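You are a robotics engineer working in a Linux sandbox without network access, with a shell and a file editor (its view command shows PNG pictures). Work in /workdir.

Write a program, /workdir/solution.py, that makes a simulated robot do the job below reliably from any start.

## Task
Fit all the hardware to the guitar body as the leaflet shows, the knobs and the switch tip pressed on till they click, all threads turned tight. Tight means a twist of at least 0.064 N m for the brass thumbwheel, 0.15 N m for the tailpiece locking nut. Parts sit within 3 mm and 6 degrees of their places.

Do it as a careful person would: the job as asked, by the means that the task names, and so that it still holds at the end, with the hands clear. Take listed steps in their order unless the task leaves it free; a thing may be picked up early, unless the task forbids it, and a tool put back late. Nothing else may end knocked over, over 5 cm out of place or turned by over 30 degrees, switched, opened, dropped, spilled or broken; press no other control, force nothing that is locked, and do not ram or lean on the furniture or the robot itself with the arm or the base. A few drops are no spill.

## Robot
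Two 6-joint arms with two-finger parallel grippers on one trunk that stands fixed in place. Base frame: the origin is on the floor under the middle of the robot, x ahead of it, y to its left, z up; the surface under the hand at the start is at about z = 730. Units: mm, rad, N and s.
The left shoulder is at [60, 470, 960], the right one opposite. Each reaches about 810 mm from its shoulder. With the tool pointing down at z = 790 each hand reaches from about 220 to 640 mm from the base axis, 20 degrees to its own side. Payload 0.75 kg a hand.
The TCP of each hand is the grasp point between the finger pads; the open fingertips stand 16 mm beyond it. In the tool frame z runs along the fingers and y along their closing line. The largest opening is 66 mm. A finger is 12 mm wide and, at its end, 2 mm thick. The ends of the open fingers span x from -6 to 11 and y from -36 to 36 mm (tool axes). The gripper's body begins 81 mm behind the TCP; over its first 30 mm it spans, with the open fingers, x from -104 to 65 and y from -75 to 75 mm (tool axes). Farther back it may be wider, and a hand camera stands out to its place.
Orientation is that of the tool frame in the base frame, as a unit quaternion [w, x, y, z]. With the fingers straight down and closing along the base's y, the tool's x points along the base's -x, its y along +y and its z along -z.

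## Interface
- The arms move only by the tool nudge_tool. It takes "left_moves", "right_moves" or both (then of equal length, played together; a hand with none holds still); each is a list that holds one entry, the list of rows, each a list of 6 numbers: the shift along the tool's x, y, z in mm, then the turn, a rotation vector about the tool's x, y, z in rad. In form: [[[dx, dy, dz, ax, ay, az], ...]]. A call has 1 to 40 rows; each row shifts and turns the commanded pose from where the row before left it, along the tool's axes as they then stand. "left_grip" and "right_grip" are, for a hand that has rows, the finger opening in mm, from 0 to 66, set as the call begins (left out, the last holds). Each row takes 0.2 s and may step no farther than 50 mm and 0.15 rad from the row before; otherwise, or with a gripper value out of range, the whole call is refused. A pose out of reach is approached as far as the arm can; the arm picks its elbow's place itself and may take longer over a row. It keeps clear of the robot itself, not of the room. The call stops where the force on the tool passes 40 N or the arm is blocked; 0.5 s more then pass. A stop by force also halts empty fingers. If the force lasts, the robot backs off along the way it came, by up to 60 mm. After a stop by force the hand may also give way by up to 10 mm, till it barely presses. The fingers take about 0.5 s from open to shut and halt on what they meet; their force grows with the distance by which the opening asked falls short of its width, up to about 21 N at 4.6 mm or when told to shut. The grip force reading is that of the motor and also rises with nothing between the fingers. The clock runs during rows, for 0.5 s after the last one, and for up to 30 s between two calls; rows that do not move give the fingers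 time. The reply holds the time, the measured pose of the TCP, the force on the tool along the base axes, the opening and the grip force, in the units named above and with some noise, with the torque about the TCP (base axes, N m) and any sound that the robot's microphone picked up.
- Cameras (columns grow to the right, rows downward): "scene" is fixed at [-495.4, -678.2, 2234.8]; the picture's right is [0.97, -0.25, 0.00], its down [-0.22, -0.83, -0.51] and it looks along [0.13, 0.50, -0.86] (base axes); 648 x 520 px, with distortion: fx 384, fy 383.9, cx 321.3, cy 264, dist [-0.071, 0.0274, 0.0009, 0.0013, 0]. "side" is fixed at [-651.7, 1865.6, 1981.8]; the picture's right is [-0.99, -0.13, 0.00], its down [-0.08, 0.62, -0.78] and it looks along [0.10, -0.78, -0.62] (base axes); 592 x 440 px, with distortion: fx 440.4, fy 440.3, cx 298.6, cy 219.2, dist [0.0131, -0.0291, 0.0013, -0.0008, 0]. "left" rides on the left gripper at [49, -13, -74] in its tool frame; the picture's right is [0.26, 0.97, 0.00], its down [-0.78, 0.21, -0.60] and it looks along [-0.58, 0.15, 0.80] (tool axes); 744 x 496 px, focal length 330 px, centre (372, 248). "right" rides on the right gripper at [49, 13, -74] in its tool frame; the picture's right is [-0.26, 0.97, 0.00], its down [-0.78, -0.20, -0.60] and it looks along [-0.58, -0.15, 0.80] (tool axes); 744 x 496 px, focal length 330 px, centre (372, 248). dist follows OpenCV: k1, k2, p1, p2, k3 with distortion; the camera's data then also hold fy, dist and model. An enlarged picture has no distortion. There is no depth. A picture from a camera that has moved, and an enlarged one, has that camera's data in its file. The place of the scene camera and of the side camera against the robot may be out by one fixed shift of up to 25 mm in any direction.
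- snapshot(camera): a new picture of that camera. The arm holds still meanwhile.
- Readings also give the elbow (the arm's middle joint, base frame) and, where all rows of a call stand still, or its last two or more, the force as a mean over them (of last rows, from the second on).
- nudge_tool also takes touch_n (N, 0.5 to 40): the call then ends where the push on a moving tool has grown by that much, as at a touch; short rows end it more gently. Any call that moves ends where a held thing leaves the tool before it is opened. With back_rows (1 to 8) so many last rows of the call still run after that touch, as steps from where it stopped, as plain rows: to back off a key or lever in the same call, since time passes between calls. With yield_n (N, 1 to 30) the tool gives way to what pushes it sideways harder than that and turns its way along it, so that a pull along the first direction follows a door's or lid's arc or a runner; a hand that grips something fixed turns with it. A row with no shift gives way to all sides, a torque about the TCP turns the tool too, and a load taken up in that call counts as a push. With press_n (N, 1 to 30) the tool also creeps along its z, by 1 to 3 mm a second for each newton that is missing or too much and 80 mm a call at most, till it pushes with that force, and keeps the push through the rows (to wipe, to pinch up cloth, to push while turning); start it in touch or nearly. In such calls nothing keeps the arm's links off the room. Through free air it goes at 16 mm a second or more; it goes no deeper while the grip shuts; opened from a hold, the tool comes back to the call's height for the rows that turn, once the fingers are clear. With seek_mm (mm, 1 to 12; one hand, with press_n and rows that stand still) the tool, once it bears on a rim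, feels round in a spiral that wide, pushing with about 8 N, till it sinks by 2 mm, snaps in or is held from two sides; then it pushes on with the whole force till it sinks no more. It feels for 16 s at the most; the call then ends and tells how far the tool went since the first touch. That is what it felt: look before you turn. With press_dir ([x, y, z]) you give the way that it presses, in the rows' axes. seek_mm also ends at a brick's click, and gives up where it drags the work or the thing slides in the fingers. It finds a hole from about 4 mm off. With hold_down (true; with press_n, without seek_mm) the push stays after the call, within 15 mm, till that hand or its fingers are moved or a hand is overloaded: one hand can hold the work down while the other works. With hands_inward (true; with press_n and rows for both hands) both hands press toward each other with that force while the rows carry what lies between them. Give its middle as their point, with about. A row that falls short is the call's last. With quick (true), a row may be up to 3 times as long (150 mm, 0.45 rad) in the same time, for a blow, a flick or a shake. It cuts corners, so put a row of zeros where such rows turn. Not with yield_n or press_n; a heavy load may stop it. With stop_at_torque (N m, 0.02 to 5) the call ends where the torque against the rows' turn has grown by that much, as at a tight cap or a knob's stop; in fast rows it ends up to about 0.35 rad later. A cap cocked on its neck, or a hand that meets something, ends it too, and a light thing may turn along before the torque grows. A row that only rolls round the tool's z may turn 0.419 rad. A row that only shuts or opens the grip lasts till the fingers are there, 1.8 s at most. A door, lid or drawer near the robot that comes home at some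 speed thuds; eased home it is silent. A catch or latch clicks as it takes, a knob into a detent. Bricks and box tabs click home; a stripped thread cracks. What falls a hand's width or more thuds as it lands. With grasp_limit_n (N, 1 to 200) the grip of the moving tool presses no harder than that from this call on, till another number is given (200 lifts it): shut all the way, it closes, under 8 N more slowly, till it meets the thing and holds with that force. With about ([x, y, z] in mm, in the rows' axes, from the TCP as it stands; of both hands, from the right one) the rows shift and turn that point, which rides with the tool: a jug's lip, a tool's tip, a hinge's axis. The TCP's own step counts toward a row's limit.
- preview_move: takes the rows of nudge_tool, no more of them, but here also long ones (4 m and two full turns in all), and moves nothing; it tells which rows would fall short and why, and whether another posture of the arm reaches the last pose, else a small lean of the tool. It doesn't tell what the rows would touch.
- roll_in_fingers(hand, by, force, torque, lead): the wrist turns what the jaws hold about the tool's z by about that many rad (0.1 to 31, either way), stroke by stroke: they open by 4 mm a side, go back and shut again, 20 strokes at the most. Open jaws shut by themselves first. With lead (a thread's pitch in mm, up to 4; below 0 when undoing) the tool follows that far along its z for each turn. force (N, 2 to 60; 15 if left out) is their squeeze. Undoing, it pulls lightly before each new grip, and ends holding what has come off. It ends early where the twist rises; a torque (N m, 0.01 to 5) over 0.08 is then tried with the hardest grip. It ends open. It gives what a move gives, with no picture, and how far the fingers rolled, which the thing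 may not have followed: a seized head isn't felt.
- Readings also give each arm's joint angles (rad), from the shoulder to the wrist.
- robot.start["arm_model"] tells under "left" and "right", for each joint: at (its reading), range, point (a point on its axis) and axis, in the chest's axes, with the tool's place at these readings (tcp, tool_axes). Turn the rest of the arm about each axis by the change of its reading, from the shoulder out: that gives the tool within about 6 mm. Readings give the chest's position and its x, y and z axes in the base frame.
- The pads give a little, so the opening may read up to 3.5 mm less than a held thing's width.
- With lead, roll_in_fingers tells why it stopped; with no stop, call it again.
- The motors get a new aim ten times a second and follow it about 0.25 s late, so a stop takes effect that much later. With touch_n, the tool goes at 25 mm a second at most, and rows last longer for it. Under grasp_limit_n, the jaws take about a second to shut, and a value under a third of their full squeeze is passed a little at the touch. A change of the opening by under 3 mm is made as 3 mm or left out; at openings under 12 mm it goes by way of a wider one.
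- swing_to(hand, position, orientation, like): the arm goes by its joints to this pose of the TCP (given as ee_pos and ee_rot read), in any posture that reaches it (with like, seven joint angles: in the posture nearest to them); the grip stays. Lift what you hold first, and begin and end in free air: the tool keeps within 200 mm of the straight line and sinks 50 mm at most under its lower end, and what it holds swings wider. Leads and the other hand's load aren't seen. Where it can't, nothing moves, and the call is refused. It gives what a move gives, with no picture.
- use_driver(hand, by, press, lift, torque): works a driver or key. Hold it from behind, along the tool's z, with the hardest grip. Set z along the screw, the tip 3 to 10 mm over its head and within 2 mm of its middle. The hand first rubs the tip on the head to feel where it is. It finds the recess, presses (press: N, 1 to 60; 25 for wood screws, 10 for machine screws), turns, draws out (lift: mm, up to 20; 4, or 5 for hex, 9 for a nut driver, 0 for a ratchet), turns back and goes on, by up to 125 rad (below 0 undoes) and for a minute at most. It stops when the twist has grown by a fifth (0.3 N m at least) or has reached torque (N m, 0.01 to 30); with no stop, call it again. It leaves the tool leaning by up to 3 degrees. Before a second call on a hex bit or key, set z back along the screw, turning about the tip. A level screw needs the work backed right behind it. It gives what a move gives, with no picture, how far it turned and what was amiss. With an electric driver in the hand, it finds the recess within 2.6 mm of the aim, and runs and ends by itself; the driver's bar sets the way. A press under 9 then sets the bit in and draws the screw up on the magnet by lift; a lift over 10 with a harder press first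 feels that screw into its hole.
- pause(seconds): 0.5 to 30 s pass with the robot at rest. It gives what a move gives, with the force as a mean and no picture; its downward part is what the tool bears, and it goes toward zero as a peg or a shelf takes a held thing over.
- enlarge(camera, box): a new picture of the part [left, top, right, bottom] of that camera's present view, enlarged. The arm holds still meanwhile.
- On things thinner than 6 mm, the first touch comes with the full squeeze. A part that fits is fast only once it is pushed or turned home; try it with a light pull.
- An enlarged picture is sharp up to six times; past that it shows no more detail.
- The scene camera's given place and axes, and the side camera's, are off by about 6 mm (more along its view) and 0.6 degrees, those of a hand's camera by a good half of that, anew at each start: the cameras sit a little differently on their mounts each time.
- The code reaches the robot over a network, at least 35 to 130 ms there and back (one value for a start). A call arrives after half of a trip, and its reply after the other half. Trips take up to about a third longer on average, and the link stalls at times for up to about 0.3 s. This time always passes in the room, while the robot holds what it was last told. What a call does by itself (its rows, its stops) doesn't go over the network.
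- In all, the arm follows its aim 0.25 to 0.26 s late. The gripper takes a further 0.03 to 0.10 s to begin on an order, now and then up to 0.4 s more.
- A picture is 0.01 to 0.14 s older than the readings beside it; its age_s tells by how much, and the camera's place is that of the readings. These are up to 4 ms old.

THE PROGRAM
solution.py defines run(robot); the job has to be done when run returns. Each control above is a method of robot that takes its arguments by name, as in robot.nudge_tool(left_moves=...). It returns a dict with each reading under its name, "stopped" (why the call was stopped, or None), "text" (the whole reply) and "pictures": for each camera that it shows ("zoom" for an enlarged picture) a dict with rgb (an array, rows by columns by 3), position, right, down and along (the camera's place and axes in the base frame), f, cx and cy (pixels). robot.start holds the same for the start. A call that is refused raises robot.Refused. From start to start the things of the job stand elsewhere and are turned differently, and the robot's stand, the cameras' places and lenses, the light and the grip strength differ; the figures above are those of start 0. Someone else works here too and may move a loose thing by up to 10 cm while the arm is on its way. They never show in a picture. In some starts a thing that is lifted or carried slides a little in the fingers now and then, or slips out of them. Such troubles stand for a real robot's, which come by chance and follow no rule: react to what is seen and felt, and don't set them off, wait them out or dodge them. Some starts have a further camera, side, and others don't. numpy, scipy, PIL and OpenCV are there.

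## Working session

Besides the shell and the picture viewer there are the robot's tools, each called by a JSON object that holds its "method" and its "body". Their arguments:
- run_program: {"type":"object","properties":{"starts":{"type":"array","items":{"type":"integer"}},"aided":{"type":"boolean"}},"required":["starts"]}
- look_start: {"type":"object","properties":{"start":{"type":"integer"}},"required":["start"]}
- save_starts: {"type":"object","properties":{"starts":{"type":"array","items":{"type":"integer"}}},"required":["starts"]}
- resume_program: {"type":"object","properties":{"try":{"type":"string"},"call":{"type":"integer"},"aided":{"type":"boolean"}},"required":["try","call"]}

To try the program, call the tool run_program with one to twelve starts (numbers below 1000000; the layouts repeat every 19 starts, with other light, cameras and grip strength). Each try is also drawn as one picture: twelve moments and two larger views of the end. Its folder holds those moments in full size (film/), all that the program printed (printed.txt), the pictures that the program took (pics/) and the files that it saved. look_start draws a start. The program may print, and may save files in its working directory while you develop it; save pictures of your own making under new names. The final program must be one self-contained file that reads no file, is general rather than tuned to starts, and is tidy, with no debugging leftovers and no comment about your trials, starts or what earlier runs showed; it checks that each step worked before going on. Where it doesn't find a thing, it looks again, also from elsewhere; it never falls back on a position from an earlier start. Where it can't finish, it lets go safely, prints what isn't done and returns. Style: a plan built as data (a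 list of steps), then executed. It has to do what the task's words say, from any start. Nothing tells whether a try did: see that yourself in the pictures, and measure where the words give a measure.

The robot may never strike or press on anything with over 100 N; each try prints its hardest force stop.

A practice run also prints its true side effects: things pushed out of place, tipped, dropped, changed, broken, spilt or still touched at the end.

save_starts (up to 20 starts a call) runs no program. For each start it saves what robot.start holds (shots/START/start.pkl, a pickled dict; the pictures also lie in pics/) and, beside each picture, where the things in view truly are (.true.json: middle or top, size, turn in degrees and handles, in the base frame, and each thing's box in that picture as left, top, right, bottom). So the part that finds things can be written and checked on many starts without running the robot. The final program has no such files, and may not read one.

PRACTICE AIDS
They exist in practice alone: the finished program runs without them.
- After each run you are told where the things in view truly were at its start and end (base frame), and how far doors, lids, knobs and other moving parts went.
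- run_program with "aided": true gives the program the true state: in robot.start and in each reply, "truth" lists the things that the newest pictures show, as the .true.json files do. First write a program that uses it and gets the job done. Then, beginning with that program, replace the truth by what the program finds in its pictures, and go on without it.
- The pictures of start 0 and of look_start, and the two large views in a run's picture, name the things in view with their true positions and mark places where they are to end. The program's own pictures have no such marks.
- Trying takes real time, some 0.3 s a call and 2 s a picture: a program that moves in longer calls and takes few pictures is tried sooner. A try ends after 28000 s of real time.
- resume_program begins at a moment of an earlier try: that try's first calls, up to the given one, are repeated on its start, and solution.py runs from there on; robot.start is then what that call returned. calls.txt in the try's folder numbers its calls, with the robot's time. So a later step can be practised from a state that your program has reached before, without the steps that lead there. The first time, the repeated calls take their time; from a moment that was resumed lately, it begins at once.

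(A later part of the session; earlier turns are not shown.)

```bash
cd /workdir; ls; wc -l src/*.py; ls runs | tail -30
```

```text
__pycache__
dev
old
pics
runs
shots
solution.py
src
start0
   130 src/a_geometry.py
   193 src/b_edges.py
   185 src/c_shapes.py
   348 src/d_arm.py
    83 src/e_bench.py
    95 src/f_sight.py
   133 src/g_travel.py
   259 src/h_find.py
   188 src/i_grasp.py
   287 src/j_handle.py
   354 src/k_job.py
  2255 total
038_start425
039_start425
040_start425
041_start425
042_start1047
042_start1050
042_start1051
042_start1052
042_start1054
042_start1055
042_start1057
042_start1058
042_start1059
042_start1060
042_start1061
042_start1062
043_start1060
044_start1060
045_start2014
045_start2015
045_start2016
045_start2017
045_start2018
045_start2019
045_start2020
045_start2022
045_start2025
045_start2028
045_start2031
045_start2032
```

```bash
cd /workdir; cat src/j_handle.py
```

```text
# ----------------------------------------------------------------------------
# Taking parts up, and putting them down, on or in.
# ----------------------------------------------------------------------------
PAD = np.array([PAD_X, 0, FINGER_END])
PECKS = [np.zeros(3)] * 4 + [r * heading(np.array(a * np.pi / 3)) for r in (1.3, 2.4) for a in (0, 3, 1, 4, 2, 5)]


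def reach(arm, T, about=PAD, within=(1.6, 0.8), grip=None):
    """Moves to pose T, and goes again while the readings show it off sideways or in height."""
    for leeway in (1, 1, 1.3, 1.7, 2.2, 3, 3):
        arm.move(T, 5, about, grip=grip)
        miss = apply(arm.tool, about) - apply(T, about)
        if norm(miss[:2]) < within[0] * leeway ** 0.5 and abs(miss[2]) < within[1] * leeway:
            break
    return miss


def descend(arm, T, up=EZ, short=3.5):
    """Brings the open fingers down to pose T, or that short of it, in steps so as not to bear on anything."""
    height = (apply(arm.tool, PAD) - apply(T, PAD)) @ up
    for h in np.linspace(height, 3, int(max(height + 3, 0) / 9) + 1)[1:]:
        arm.move(shifted(T, h * up), 6, PAD, learn=0.1)
        if (apply(arm.tool, PAD) - apply(T, PAD)) @ up > h + 5:
            if reach(arm, shifted(T, h * up), within=(2, 2))[2] > max(5, short - h):
                raise Trouble("the fingers meet something on their way down")
    if reach(arm, T)[2] > short:
        raise Trouble("the fingers don't get down")


def hover(arm, bench, T, height, grip=None):
    T = shifted(T, height * EZ)
    travel(arm, T, grip)
    if arm.tool[2, 3] > T[2, 3] + 25:
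        look(arm, bench)
    arm.move(drawn_in(arm, T))


def zoom_on(arm, bench, part):
    look(arm, bench)
    return close_up(arm, apply(inverse(arm.tool) @ part.T, part.kind.corners))


def grips(arm, kind):
    return -3.6 < arm.opening - kind.width < 3


def holds_on(arm):
    return arm.held is not None and grips(arm, arm.held.kind)


def pick(route, bench, part):
    """Takes a part up as planned. Tells False if it lies so differently that a new plan is needed."""
    arm, kind = route.arm, part.kind
    hover(arm, bench, backed_off(route.tool), 0, grip=66)
    zoom = zoom_on(arm, bench, part)
    seen = fit_part([zoom], kind, slid([zoom], kind, part.T, 6)[0], bench.heights(part, loose=False), (10, 6, 4, 3, 2))
    if seen.merit < 0.3 or is_false([zoom], seen):
        raise Lost(f"the {kind.name} isn't at {part.middle.round()}")
    shift = seen.middle - part.middle
    turn = turn_onto(part.T[:3, 2], seen.T[:3, 2]) if kind.round else gap(part.T, seen.T)[3:]
    T = shifted(turned(route.tool, turn, part.middle), shift)
    part.T = seen.T
    if orient([zoom], part) or norm(shift) > 6 or norm(turn) > 0.2 or np.isinf(route.space.costs(arm, T)):
        return False
    up = unit(EZ - T[2, 1] * T[:3, 1])
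    reach(arm, shifted(T, (kind.height + 6) * up), within=(2.5, 4), grip=route.space.opening(T))
    overlap = apply(part.T, kind.corners)[:, 2].max() - apply(T, finger_points(kind.width))[:, 2].min()
    descend(arm, T, up, np.clip(overlap - 4, 3.5, 7))
    arm.grip(0)
    if not grips(arm, kind):
        raise Lost(f"the fingers shut on {arm.opening} mm, not on the {kind.name}")
    bench.parts.remove(part)
    part.T = squared(kind, inverse(arm.tool) @ part.T, EY)
    part.T[1, 3] -= part.middle[1]
    arm.held, part.origin = part, arm.tool @ part.T
    arm.move(drawn_in(arm, shifted(arm.tool, 22 * up)), 5)
    check_hold(arm)
    return True


def check_hold(arm):
    """Sees how the held part lies between the fingers. Tells whether it was seen well."""
    part, kind = arm.held, arm.held.kind
    if not grips(arm, kind):
        raise Trouble(f"the {kind.name} has left the fingers")
    zoom = close_up(arm, apply(part.T, kind.corners))
    zoom.T = arm.mount
    askew = 0.015 + norm(part.T[1, [0, 2]])
    spread, about = [2, 0.7, 2, askew, 0.08, askew], part.middle
    fits = [fit_edges([zoom], kind.edges, part.T, spread, (5, 3, 2), about=about)]
    for slide, pitch in [(0 * EZ, 0)] + list(product((0 * EZ, 4 * EZ, 4 * EX, -4 * EX), (-0.2, 0, 0.2))):
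        T = shifted(turned(part.T, pitch * EY, PAD - 3 * EZ), slide)
        fits.append(fit_edges([zoom], kind.edges, T, spread, (16, 10, 6, 4, 3, 2), about=apply(T, kind.middle)))
        if max(fits[0].support, fits[1].support) > 0.7:
            break
    fit = max(fits, key=lambda f: f.support - 0.015 * norm(apply(f.T, kind.middle) - about)
              - 0.4 * norm(f.T[:3, 2] - part.T[:3, 2]))
    if fit.support > 0.35:
        part.T = squared(kind, fit.T, EY)
    arm.dev = zoom, fit  # dev
    if fit.support > 0.55 and orient([zoom], part):
        raise Trouble(f"the {kind.name} is the other way round")
    return fit.support > 0.45


def held_at(arm):
    return arm.tool @ arm.held.T


def bring(arm, T, step, learn=0.2):
    """Moves the held part to pose T."""
    arm.move(T @ inverse(arm.held.T), step, arm.held.T[:3, 3], learn=learn)


def at_height(T, z):
    return shifted(T, (z - T[2, 3]) * EZ)


def lower(arm, T, beyond):
    """Lowers the held part toward pose T and a little beyond, till it bears on something."""
    goal = held_at(arm)[2, 3]
    while goal > T[2, 3] - beyond and held_at(arm)[2, 3] - goal < 3:
        goal = max(goal - 4, T[2, 3] - beyond)
        bring(arm, at_height(T, goal), 2, learn=0)


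def let_go(arm, bench):
    part, arm.held = arm.held, None
    part.T = arm.tool @ part.T
    bench.parts.append(part)
    arm.ease()
    arm.grip(Space(bench, part).opening(arm.tool))
    arm.move(drawn_in(arm, shifted(arm.tool, HOVER * EZ)), 6)


def set_down(arm, bench, T):
    part = arm.held
    hover(arm, bench, T @ inverse(part.T), 14)
    look(arm, bench)
    check_hold(arm)
    bring(arm, shifted(T, 4 * EZ), 4)
    lower(arm, T, 2)
    let_go(arm, bench)
    part.T = shifted(T, (part.middle - apply(T, part.kind.middle)) * (1, 1, 0))


def coax(arm, forces):
    """Pushes the held part on till it clicks, steering so that it stays upright. Tells whether it does."""
    R, seen = arm.tool[:3, :3], True
    for force in forces:
        arm.push(force, arm.held.middle, -7 * held_at(arm)[:2, 2], R)
        if arm.clicks:
            return True
        seen = check_hold(arm)
        if not seen or held_at(arm)[2, 2] < np.cos(18 * DEG):
            break
    return seen and held_at(arm)[2, 2] > np.cos(9 * DEG)


def insert(arm, bench, T, entry, push):
    """Pecks with the held part at the height where it meets its place, till it slips on or in.

    A part that fits tightly gets a push with each peck."""
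    part, mouth, drop = arm.held, at_height(T, entry), entry - T[2, 3]
    sunk = entry - min(1.2, drop - 1.3)
    hover(arm, bench, mouth @ inverse(part.T), 10)
    for k, aside in enumerate(PECKS[::2 if push else 1]):
        if k % 2 == 0 or push:
            look(arm, bench)
            check_hold(arm)
        bring(arm, shifted(mouth, aside + 3 * EZ), 4)
        bring(arm, shifted(mouth, aside - 3.2 * EZ), 2, learn=0)
        if push:
            check_hold(arm)
            if coax(arm, push * np.linspace(0.4, 1, 6)) and held_at(arm)[2, 3] < entry - 2.5:
                return
        elif held_at(arm)[2, 3] < sunk:
            bring(arm, shifted(mouth, -4 * EZ), 2, learn=0)
            check_hold(arm)
            underside = apply(held_at(arm), part.kind.points)
            if underside[:, 2].max() < sunk + 0.2 and norm((underside.mean(0) - T[:3, 3])[:2]) < drop:
                return
        if arm.clicks:
            return
        arm.move(shifted(arm.tool, (entry + 8 - held_at(arm)[2, 3]) * EZ), 6, learn=0.1)
    raise Trouble(f"the {part.kind.name} doesn't go into its place")


class Screwing:
    """One hand's strokes that turn a part down its thread till it is tight."""
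    RESISTS = 0.085     # N m; a twist that stands out from the reading's noise

    def __init__(self, arms, bench, step, part):
        space, self.arms = Space(bench, part), arms
        self.arm, self.poses = stroke(arms, space, part, (0,) if part.kind is WHEEL else (2, 6))
        self.wide = min(space.opening(T) for T in self.poses)
        self.bench, self.step, self.z, self.notch = bench, step, step.loose, 0
        self.idle = [0.0] * 8       # the twists that are read while the part turns freely

    def at(self, notch, above=-0.5):
        return shifted(self.poses[notch], max(self.z + above - self.step.seat, 0) * EZ)

    def gauge(self):
        """Looks how high the part stands. Gives the notches by which it can still be turned."""
        step, view = self.step, look(self.arm, self.bench)
        spread = [0.3, 0.3, 3, 0.01, 0.01, 0.01]
        fits = [fit_edges([view], step.kind.edges, pose((*step.place, z)), spread, (6, 4, 3, 2))
                for z in np.r_[self.z, np.linspace(step.seat, step.loose, 4)]]
        fit = max(fits, key=lambda f: f.support + 0.03 * (f is fits[0]))
        self.dev = view, fit  # dev
        if view.located and fit.support < 0.25:
            raise Lost(f"the {step} isn't to be seen there")
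        if view.located and fit.support > 0.45:
            self.z = max(fit.T[2, 3], step.seat)
        return (self.z - step.seat) / step.pitch * FULL_TURN

    def take_hold(self):
        descend(self.arm, self.at(0))
        self.arm.grip(0)
        for arm in self.arms:
            arm.jolt()
        if not grips(self.arm, self.step.kind):
            raise Trouble(f"the fingers shut on {self.arm.opening} mm, not on the {self.step}")

    def turn(self, notches):
        path = []
        while len(path) < notches and self.notch < len(self.poses) - 1:
            self.notch += 1
            self.z = max(self.z - self.step.pitch / FULL_TURN, self.step.seat)
            path.append(self.at(self.notch))
        self.arm.follow(self.arm.joints_for(path), learn=0)

    def turn_back(self, lift):
        """Opens, and goes back to the stroke's beginning at this height above it. Gives the stroke's length."""
        notches, self.notch = self.notch, 0
        self.arm.ease(grip=self.wide)
        path = [self.at(notches, above) for above in np.linspace(1, lift, int(lift / 4) + 2)]
        self.arm.follow(self.arm.joints_for(path + [self.at(k, lift) for k in range(notches)[::-1]]), learn=0)
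        return notches

    def run_down(self):
        """Long strokes, up to most of a turn from the seat. Gives the notches that are left."""
        for _ in range(9):
            left = self.gauge()
            notches = int(min(left - 0.7 * FULL_TURN, 2 * FULL_TURN))
            if notches < 0.4 * FULL_TURN:
                return left
            while notches > 3:
                self.take_hold()
                self.turn(notches)
                twist = self.arm.twist
                notches -= self.turn_back(1.5)
                if twist > 2.2 * self.RESISTS:
                    return 0
                self.idle.append(twist)
        raise Trouble(f"the {self.step} doesn't screw down")

    def wring(self):
        """One short stroke, which ends soon after the part resists. Gives the highest twist."""
        self.take_hold()
        twists = [0.0, 0.0]
        while self.notch < min(12, len(self.poses) - 1) and twists[-2] < self.RESISTS:
            self.turn(2)
            twists.append(self.arm.twist - np.mean(self.idle))
        self.devtwists = twists  # dev
        return max(twists)

    def work(self):
        """Screws the part down and wrings it till the fingers have slipped on it time and again: the more
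        often, the less the twist is above the one asked for. Tells whether that twist was felt."""
        hover(self.arm, self.bench, self.at(0), 14, grip=self.wide)
        left, proof, hardest = self.run_down() + 0.25 * FULL_TURN, 0.0, 0.0
        while True:
            twist = self.wring()
            proof = proof + min(twist / self.step.twist, 1.9) ** 2 if twist > self.RESISTS else proof / 2
            left, hardest = left - self.notch, max(hardest, twist + np.mean(self.idle))
            if left < (0 if proof >= 14 else -2.5 * FULL_TURN):
                break
            self.turn_back(self.step.kind.height + 2)
            look(self.arm, self.bench)
        self.arm.ease(grip=self.wide)
        self.arm.move(drawn_in(self.arm, self.at(self.notch, 16)), 6)
        if self.gauge() * self.step.pitch > 2.6 * FULL_TURN:
            raise Trouble(f"the {self.step} stops short of its seat")
        return hardest >= self.step.twist
```

```bash
cd /workdir; cat src/k_job.py
```

```text
# ----------------------------------------------------------------------------
# The job.
# ----------------------------------------------------------------------------
@dataclass
class Step:
    kind: Kind
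    place: tuple
    entry: float        # heights of the part's underside: where it meets its place,
    loose: float        # where it is let go,
    seat: float         # and where it ends
    fasten: str
    colour: str = ""
    twist: float = 0.0      # N m, to make it tight
    pitch: float = 0.0
    push: float = 0.0       # N, to start it onto its place
    snap: float = 0.0       # N, to make it click

    def __str__(self):
        return f"{self.colour} {self.kind.name} at {self.place}".strip()


PLAN = [
    *[Step(WHEEL, xy, 62.5, 48.7, 43.7, "screw", twist=0.064, pitch=0.78) for xy in POSTS],
    Step(BRIDGE, (0, 48), 62.5, 49.5, 49.5, "lay"),
    *[Step(SHIM, xy, TOP, 38.5, FLOOR, "sink") for xy in CAVITIES],
    *[Step(PICKUP, xy, TOP, 33.5, 33.5, "lay") for xy in CAVITIES],
    *[Step(SURROUND, xy, 53.0, TOP, TOP, "lay") for xy in CAVITIES],
    Step(TAILPIECE, (0, 102), 64.0, 45.0, 45.0, "lay"),
    *[Step(NUT, xy, 64.0, 62.6, 56.9, "screw", twist=0.15, pitch=0.9) for xy in STUDS],
    *[Step(KNOB, xy, 54.0, 45.9, 44.5, "click", "white", snap=14) for xy in VOLUME_POTS],
    *[Step(KNOB, xy, 54.0, 45.9, 44.5, "click", "black", snap=14) for xy in TONE_POTS],
    Step(TIP, SWITCH, 59.0, 52.5, 48.5, "click", push=8, snap=11),
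]

EVERYWHERE = grid(-195, 195, -480, 480, 30)
ENDS = np.array([xy for xy in grid(-195, 165, -450, 450, 30)
                 if height_at(BARE, xy) < FLOOR and not -200 < xy[1] < 0])


class Job:
    def __init__(self, robot, plan):
        self.robot, self.left_to_do, self.bench = robot, list(plan), Bench()
        self.arms = [Arm(robot, side) for side in ("left", "right")]
        self.arm = None             # the one at work; the other is parked
        self.last_seen = None       # where a part went missing
        self.stocked = False        # whether the bench has been looked over

    def use(self, arm):
        if self.arm not in (arm, None):
            park(self.arm)
        self.arm = arm
        if not arm.awake:
            wake(arm, self.bench)
        return arm

    def begin(self):
        for arm in self.arms:
            fits_well = arm.calibrate_mount(self.robot.start["pictures"][arm.side])
            with suppress(Trouble):
                arm.swing(parked(arm))
            if not fits_well:
                arm.calibrate_mount(arm.call("snapshot", camera=arm.side)["pictures"][arm.side])

    # -- Finding the parts

    def loose(self, kind):
        return [p for p in self.bench.parts if p.kind is kind and not p.fitted]

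    def missing(self, kinds=KINDS):
        return [k for k in kinds if len(self.loose(k)) < sum(step.kind is k for step in self.left_to_do)]

    def take_stock(self, kinds):
        """Looks, ever farther, till every part of these kinds that is still needed is known."""
        rounds = [(ENDS, 230), (EVERYWHERE, 230), (EVERYWHERE, 170)]
        if self.last_seen is not None:
            rounds.insert(0, (EVERYWHERE[np.linalg.norm(EVERYWHERE - self.last_seen[:2], axis=1) < 125], 210))
        for places, distance in rounds:
            for arm in sorted(self.arms, key=lambda a: a is not self.arm):
                mine = places[(places[:, 1] > -60) == (arm.side == "left")]
                if len(mine) and self.missing(kinds):
                    self.search(self.use(arm), mine, distance)
        self.last_seen = None

    def search(self, arm, places, distance):
        levels = (8, 50) if height_at(BARE, places).max() > FLOOR else (8,)
        found = recognise(tour(arm, self.bench, places, distance), self.bench, self.bench.parts, levels)
        doubtful = []
        for part in sorted(found, key=lambda p: -p.merit):
            if part.merit > 0.58 and part.kind in self.missing():
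                self.bench.parts.append(part)
            elif part.kind.round and not any(overlap(part, p, 8) for p in self.bench.parts if not p.kind.round):
                doubtful.append(part)
        for part in doubtful[:6]:
            if any(kind.round for kind in self.missing()) and (arm.side == "left" or self.stocked or part.merit > 0.45):
                with suppress(Lost):
                    part = self.inspect(part)
                    if part.kind in self.missing():
                        self.bench.parts.append(part)

    def peer(self, middle, radius, way):
        arms = self.arms[::-1] if middle[1] < -60 else self.arms
        with suppress(Lost):
            return peer(self.use(arms[0]), self.bench, middle, radius, way)
        return peer(self.use(arms[1]), self.bench, middle, radius, way)

    def inspect(self, part):
        """Looks at a small part closely from two sides: what it is, how it lies, and where its hole is."""
        for attempt in range(2):
            axis = unit(part.T[:3, 2] * (1, 1, 0))
            ways = (axis, -axis) if abs(part.T[2, 2]) < 0.6 else heading(np.array([0.6, 2.6]) + attempt)
            views = [self.peer(part.middle, 25, (0.85 + 0.4 * attempt) * way - EZ) for way in ways]
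            part = identify(views, part.middle, self.bench.heights(loose=False))
            orient(views, part)
            real = part.merit > 0.3 and not is_false(views, part) and not is_fixture(part)
            if real and (part.oriented or attempt or part.kind is WHEEL):
                return part
        raise Lost(f"no part is to be seen at {part.middle.round()}")

    def on_its_pin(self, step):
        """A round part that went missing near its place may sit on it, where a search takes it for the pin."""
        if step.kind.round and self.last_seen is not None and norm(self.last_seen[:2] - step.place) < 30:
            part = Part(step.kind, self.seat_of(step), step.colour, oriented=True)
            with suppress(Trouble):
                self.measure(step, part)
            if part.merit > 0.6:
                self.bench.parts.append(part)
                self.last_seen = None

    def part_for(self, step):
        self.on_its_pin(step)
        if not self.stocked or self.last_seen is not None or not self.loose(step.kind):
            self.take_stock([step.kind] if self.stocked else KINDS)
            self.stocked = True
        parts = self.loose(step.kind)
        if step.colour and sorted(p.colour for p in parts) != sorted(s.colour for s in self.left_to_do if s.colour):
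            self.take_stock([step.kind])
            for part in self.loose(step.kind):
                with suppress(Lost):
                    part.colour = self.inspect(part).colour
        parts = [p for p in self.loose(step.kind) if p.colour == step.colour]
        if not parts:
            raise Missing(f"no {step.kind.name} is to be found")
        return min(parts, key=lambda p: norm(p.middle[:2] - step.place))

    # -- Fitting one part

    def seat_of(self, step):
        """A surround goes where its pickup is; all else where the leaflet says."""
        for part in self.bench.parts:
            if step.kind is SURROUND and part.kind is PICKUP and part.fitted and norm(part.T[:2, 3] - step.place) < 3:
                return pose((*part.T[:2, 3], step.seat), about_axis(2, np.arctan2(part.T[1, 0], part.T[0, 0])))
        return pose((*step.place, step.seat))

    def carry(self, step, part):
        """Brings a part onto its place, by way of other places where one hold won't do."""
        for _ in range(7):
            if part.kind in CAPS and not part.oriented and abs(part.T[2, 2]) < 0.6:
                seen = self.inspect(part)
                part.kind, part.T, part.colour, part.oriented = seen.kind, seen.T, seen.colour, seen.oriented
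                if (part.kind, part.colour) != (step.kind, step.colour):
                    raise Trouble(f"that is a {part.kind.name}")
            route = Route(self.arms, self.bench, part, at_height(self.seat_of(step), step.loose))
            arm = self.use(route.arm)
            if pick(route, self.bench, part):
                T, home = route.next_stop()
                if home:
                    insert(arm, self.bench, T, step.entry, step.push)
                    if not step.push:
                        lower(arm, T, 2.5)
                    return
                set_down(arm, self.bench, T)
        raise Trouble(f"the {part.kind.name} doesn't get to its place")

    def fit(self, step):
        part = self.part_for(step)
        try:
            if norm(part.T[:2, 3] - step.place) > 2.5 or part.T[2, 3] > step.entry - 1 or part.T[2, 2] < 0.96:
                self.carry(step, part)
            getattr(self, step.fasten)(step, part)
        except Lost:
            self.last_seen = part.middle
            self.bench.parts.remove(part)
            raise
        part.fitted = True

    def close_ups(self, part):
        """Enlarged pictures of a part, one after another: from where the hand is, then from elsewhere."""
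        self.arm.grip(66)
        if norm(apply(self.arm.tool, PAD) - part.middle) < 75:
            yield zoom_on(self.arm, self.bench, part)
        for way in (EY, -EX):
            yield self.peer(part.middle, 0.6 * part.kind.length + 12, 0.8 * way - EZ)

    def measure(self, step, part):
        """Sees how a part sits on its place. Tells whether it is home."""
        kind, seat = part.kind, self.seat_of(step)
        part.T = seat = seat if kind.round else min(seat @ spins(kind), key=lambda T: norm(gap(T, part.T)[3:]))
        home, near, far = [0.7, 0.7, 0.3, 0.006, 0.006, 0.03], (5, 3, 2), (16, 10, 6, 4, 3, 2)
        starts = [(seat, home, near), (seat, home, far)]
        starts += [(at_height(seat, z), [0.7, 0.7, 2, 0.04, 0.04, 0.03], far) for z in (step.seat, step.loose + 2)]
        cocked = [pose((*step.place, step.entry - 1), rot(way * lean * DEG))
                  for way, lean in product(heading(np.arange(10) * np.pi / 5), (18, 45)) if kind in CAPS]
        for zoom in self.close_ups(part):
            fits = [fit_edges([zoom], kind.edges, *start) for start in starts]
            fit = max(fits, key=lambda f: f.support + 0.06 * (f is fits[0] or f is fits[1]))
            if fit.support < 0.55:
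                fits = [fit_edges([zoom], kind.edges, T, [0.7, 0.7, 1, 0.15, 0.15, 0.03], far[1:]) for T in cocked]
                fit = max([fit] + fits, key=lambda f: f.support + 0.25 * (f is fit))
            if fit.support > 0.4:
                break
        else:
            raise Lost(f"the {step} isn't to be seen there")
        off, part.T, part.merit = gap(seat, fit.T), fit.T, fit.support
        self.dev = zoom, fit, off  # dev
        if part.T[2, 2] < 0.96:
            raise Trouble(f"the {step} sits askew")
        return norm(off[:2]) < 2.2 and abs(off[2]) < 1.5 and norm(off[3:5]) < 4 * DEG

    def tamp(self, part, point, forces, over=None):
        """Presses on a point with the tips of the shut fingers. Gives the height at which they rest."""
        space = Space(self.bench, part, width=0)
        poses = pose(point) @ spins(KNOB) @ np.array([poke(a * DEG) for a in range(-42, 49, 6) if a])[:, None]
        costs = np.array([space.costs(arm, poses) + 0.3 * (arm is not self.arm) for arm in self.arms])
        best = np.unravel_index(costs.argmin(), costs.shape)
        if np.isinf(costs[best]):
            raise Trouble(f"no hand can press on the {part.kind.name}")
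        arm, T = self.use(self.arms[best[0]]), poses[best[1:]]
        tip = apply(inverse(T), point)
        hover(arm, self.bench, T, 20, grip=0)
        look(arm, self.bench)
        reach(arm, shifted(T, 4 * EZ), tip, (1.0, 2))
        for depth in (-1, -3):
            arm.move(shifted(T, depth * EZ), 2, tip, learn=0)
        arm.press(forces, tip, point[:2] if over is None else over)
        height = apply(arm.tool, tip)[2]
        arm.ease()
        arm.move(drawn_in(arm, shifted(T, HOVER * EZ)), 8)
        return height

    def lay(self, step, part):
        if self.arm.held:
            self.arm.push(3, part.T[:3, 3])
            let_go(self.arm, self.bench)
        for _ in range(3):
            if self.measure(step, part):
                return
            kind = part.kind
            top = apply(part.T, kind.points * (0.9 if kind is SURROUND else 0.6) + (kind.height + kind.crown) * EZ)
            self.tamp(part, top[top[:, 2].argmax()], [8])
        raise Trouble(f"the {step} doesn't lie flat")

    def sink(self, step, part):
        """The fingers don't fit in the cavity: the part is let down into it and then pressed flat."""
        if self.arm.held:
            let_go(self.arm, self.bench)
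        part.T, top = self.seat_of(step), step.seat + part.kind.height
        for x in (0, 20, -20, 0):
            height = self.tamp(part, np.r_[step.place, top] + x * EX, [6]) - top
            if height < -2:
                raise Lost(f"the {step} isn't there")
            if height < 2.5 and x == 0:
                return
        raise Trouble(f"the {step} doesn't lie flat")

    def click(self, step, part):
        """Presses a part on, first while it is held and then, if it hasn't clicked, with the fingertips."""
        forces = step.snap * np.linspace(0.75, 1.55, 9)
        if self.arm.held and not self.arm.clicks:
            with suppress(Trouble):
                coax(self.arm, forces)
        if self.arm.held:
            let_go(self.arm, self.bench)
        home = self.measure(step, part)
        for harder in (1, 1, 1.15, 1.3):
            if self.clicked():
                return
            self.tamp(part, apply(part.T, 2 * part.kind.middle), harder * forces, step.place)
            home = self.measure(step, part)
        if not home and not self.clicked():
            raise Trouble(f"the {step} doesn't click home")

    def clicked(self):
        return any(arm.clicks for arm in self.arms)

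    def screw(self, step, part):
        if self.arm.held:
            self.arm.push(3, part.T[:3, 3])
            let_go(self.arm, self.bench)
        part.T = self.seat_of(step)
        screwing = Screwing(self.arms, self.bench, step, part)
        self.use(screwing.arm)
        if not screwing.work():
            print(f"{step}: it turns no farther, but the twist could not be felt")

    # -- The whole

    def put_away(self, arm):
        """Puts down what a hand holds: on a free place, else where it came from, else where it is."""
        with suppress(Trouble):
            space = Space(self.bench, arm.held)
            stops, costs = map(np.array, zip((arm.held.origin, 1), *space.stages(arm.held.kind)))
            set_down(arm, self.bench, best_stop(arm, space, stops, costs)[0])
        if holds_on(arm):
            with suppress(Trouble):
                set_down(arm, self.bench, arm.held.origin)
        if holds_on(arm):
            with suppress(Trouble):
                lower(arm, at_height(held_at(arm), TABLE), 0)
            let_go(arm, self.bench)

    def recover(self):
        """Empties the hand and brings it clear."""
        arm = self.arm
        for _ in range(3):
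            with suppress(Exception):
                if holds_on(arm):
                    self.put_away(arm)
                if arm.held:
                    arm.held, self.last_seen = None, arm.tool[:3, 3]
                arm.grip(min(arm.opening + 10, 66))
                return rise(arm)

    def attempt(self, step):
        """Tries a step till it is done, some times at the most. Tells whether it is."""
        for arm in self.arms:
            arm.clicks, arm.mishaps = 0, []
            arm.jolt(2)
        troubles = []
        while len(troubles) < 7 and sum(isinstance(t, Missing) for t in troubles) < 2:
            try:
                self.fit(step)
                return True
            except Exception as trouble:
                print(f"{step}: {trouble}")
                troubles.append(trouble)
                if self.arm and not isinstance(trouble, (Lost, Missing)):
                    self.arm.mishaps.append(self.arm.tool)
            self.recover()
        return False

    def work(self):
        self.begin()
        while self.left_to_do and self.attempt(self.left_to_do[0]):
            self.left_to_do.pop(0)
        for _ in range(3):
            with suppress(Exception):
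                return park(self.arm)


def run(robot):
    job = Job(robot, PLAN)
    job.work()
    for step in job.left_to_do:
        print("not done:", step)
```

```bash
cd /workdir; cat runs/045_start2017/printed.txt; cat runs/045_start2017/calls.txt | cut -c1-220 | head -150; ls runs/045_start2017 runs/045_start2017/pics | head -80
```

```text
thumbwheel at (-37, 48): the fingers don't get down
thumbwheel at (-37, 48): the fingers don't get down
thumbwheel at (-37, 48): the fingers don't get down
thumbwheel at (-37, 48): the fingers don't get down
thumbwheel at (-37, 48): the fingers don't get down
thumbwheel at (-37, 48): the fingers don't get down
thumbwheel at (-37, 48): the fingers don't get down
not done: thumbwheel at (-37, 48)
not done: thumbwheel at (37, 48)
not done: bridge at (0, 48)
not done: shim at (0, 0)
not done: shim at (0, -90)
not done: pickup at (0, 0)
not done: pickup at (0, -90)
not done: surround at (0, 0)
not done: surround at (0, -90)
not done: tailpiece at (0, 102)
not done: locking nut at (-41, 102)
not done: locking nut at (41, 102)
not done: white knob at (-92, 32)
not done: white knob at (-126, 72)
not done: black knob at (-88, 96)
not done: black knob at (-108, 142)
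not done: switch tip at (88, -134)
1 1.5 s swing_to
2 3.6 s swing_to
3 5.6 s swing_to
4 5.6 s snapshot
5 7.3 s swing_to
6 11.1 s nudge_tool
7 11.2 s snapshot
8 12.1 s swing_to
9 16.3 s nudge_tool
10 16.4 s snapshot
11 17.2 s swing_to
12 20.2 s nudge_tool
13 20.3 s snapshot
14 21.2 s swing_to
15 27.1 s nudge_tool
16 27.2 s snapshot
17 28.2 s swing_to
18 31.0 s nudge_tool
19 31.0 s snapshot
20 31.9 s swing_to
21 39.5 s nudge_tool
22 39.6 s snapshot
23 40.5 s swing_to
24 47.1 s nudge_tool
25 47.2 s snapshot
26 48.0 s swing_to
27 56.9 s nudge_tool
28 60.6 s nudge_tool
29 60.7 s snapshot
30 61.5 s swing_to
31 64.3 s nudge_tool
32 64.4 s snapshot
33 65.3 s swing_to
34 70.7 s nudge_tool
35 70.8 s snapshot
36 71.6 s swing_to
37 75.6 s nudge_tool
38 75.7 s snapshot
39 76.6 s swing_to
40 82.4 s nudge_tool
41 82.6 s snapshot
42 113.4 s swing_to
43 117.8 s nudge_tool
44 117.9 s snapshot
45 118.1 s enlarge
46 118.9 s swing_to
47 123.3 s nudge_tool
48 123.4 s snapshot
49 123.6 s enlarge
50 125.4 s swing_to
51 131.6 s nudge_tool
52 133.6 s swing_to
53 133.7 s snapshot
54 135.1 s swing_to
55 138.9 s nudge_tool
56 139.0 s snapshot
57 139.9 s swing_to
58 144.1 s nudge_tool
59 144.2 s snapshot
60 145.0 s swing_to
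61 148.0 s nudge_tool
62 148.1 s snapshot
63 149.0 s swing_to
64 155.4 s nudge_tool
65 155.4 s snapshot
66 156.3 s swing_to
67 159.3 s nudge_tool
68 159.4 s snapshot
69 160.3 s swing_to
70 165.3 s nudge_tool
71 165.4 s snapshot
72 166.2 s swing_to
73 172.8 s nudge_tool
74 172.9 s snapshot
75 173.8 s swing_to
76 177.4 s nudge_tool
77 177.4 s snapshot
78 186.8 s swing_to
79 193.2 s nudge_tool
80 194.0 s swing_to
81 198.2 s nudge_tool
82 198.3 s snapshot
83 200.5 s nudge_tool
84 200.6 s snapshot
85 200.7 s enlarge
86 202.8 s nudge_tool
87 204.2 s nudge_tool
88 205.3 s nudge_tool
89 206.5 s nudge_tool
90 207.7 s nudge_tool
91 208.9 s nudge_tool
92 210.1 s nudge_tool
93 211.2 s nudge_tool
94 212.4 s nudge_tool
95 213.4 s nudge_tool
96 215.6 s nudge_tool
97 215.7 s enlarge
98 217.6 s nudge_tool
99 218.4 s swing_to
100 221.4 s nudge_tool
101 222.6 s nudge_tool
102 222.6 s snapshot
103 222.8 s enlarge
104 223.9 s nudge_tool
105 225.7 s nudge_tool
106 227.1 s nudge_tool
107 227.2 s enlarge
108 228.8 s nudge_tool
109 229.8 s nudge_tool
110 231.3 s nudge_tool
111 232.5 s nudge_tool
112 233.3 s nudge_tool
113 235.2 s nudge_tool
114 237.6 s nudge_tool
115 238.5 s swing_to
116 244.6 s nudge_tool
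117 245.9 s nudge_tool
118 246.0 s snapshot
119 247.3 s nudge_tool
120 248.3 s nudge_tool
121 249.3 s nudge_tool
122 252.9 s nudge_tool
123 254.2 s nudge_tool
124 258.1 s nudge_tool
125 259.1 s nudge_tool
126 260.1 s nudge_tool
127 261.1 s nudge_tool
128 264.7 s nudge_tool
129 265.6 s nudge_tool
130 269.6 s nudge_tool
131 270.6 s nudge_tool
132 271.6 s nudge_tool
133 272.7 s nudge_tool
134 276.3 s nudge_tool
135 277.1 s nudge_tool
136 281.1 s nudge_tool
137 282.1 s nudge_tool
138 283.1 s nudge_tool
139 286.6 s nudge_tool
140 287.9 s nudge_tool
141 291.9 s nudge_tool
142 292.9 s nudge_tool
143 293.9 s nudge_tool
144 294.9 s nudge_tool
145 295.9 s nudge_tool
146 296.9 s nudge_tool
147 300.4 s nudge_tool
148 301.7 s nudge_tool
149 305.7 s nudge_tool
150 306.7 s nudge_tool
runs/045_start2017:
calls.txt
film
film.png
pics
printed.txt
solution.py

runs/045_start2017/pics:
000_left.json
000_left.png
000_right.json
000_right.png
000_scene.json
000_scene.png
000_side.json
000_side.png
005_left.json
005_left.png
009_left.json
009_left.png
013_left.json
013_left.png
016_left.json
016_left.png
020_left.json
020_left.png
023_left.json
023_left.png
027_left.json
027_left.png
031_left.json
031_left.png
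036_left.json
036_left.png
040_left.json
040_left.png
044_left.json
044_left.png
047_left.json
047_left.png
052_left.json
052_left.png
056_left.json
056_left.png
057_zoom.json
057_zoom.png
061_left.json
061_left.png
062_zoom.json
062_zoom.png
067_right.json
067_right.png
071_right.json
071_right.png
074_right.json
074_right.png
078_right.json
078_right.png
081_right.json
081_right.png
085_right.json
085_right.png
089_right.json
089_right.png
092_right.json
092_right.png
096_right.json
096_right.png
103_left.json
103_left.png
105_left.json
105_left.png
106_zoom.json
106_zoom.png
119_zoom.json
119_zoom.png
125_left.json
125_left.png
126_zoom.json
```

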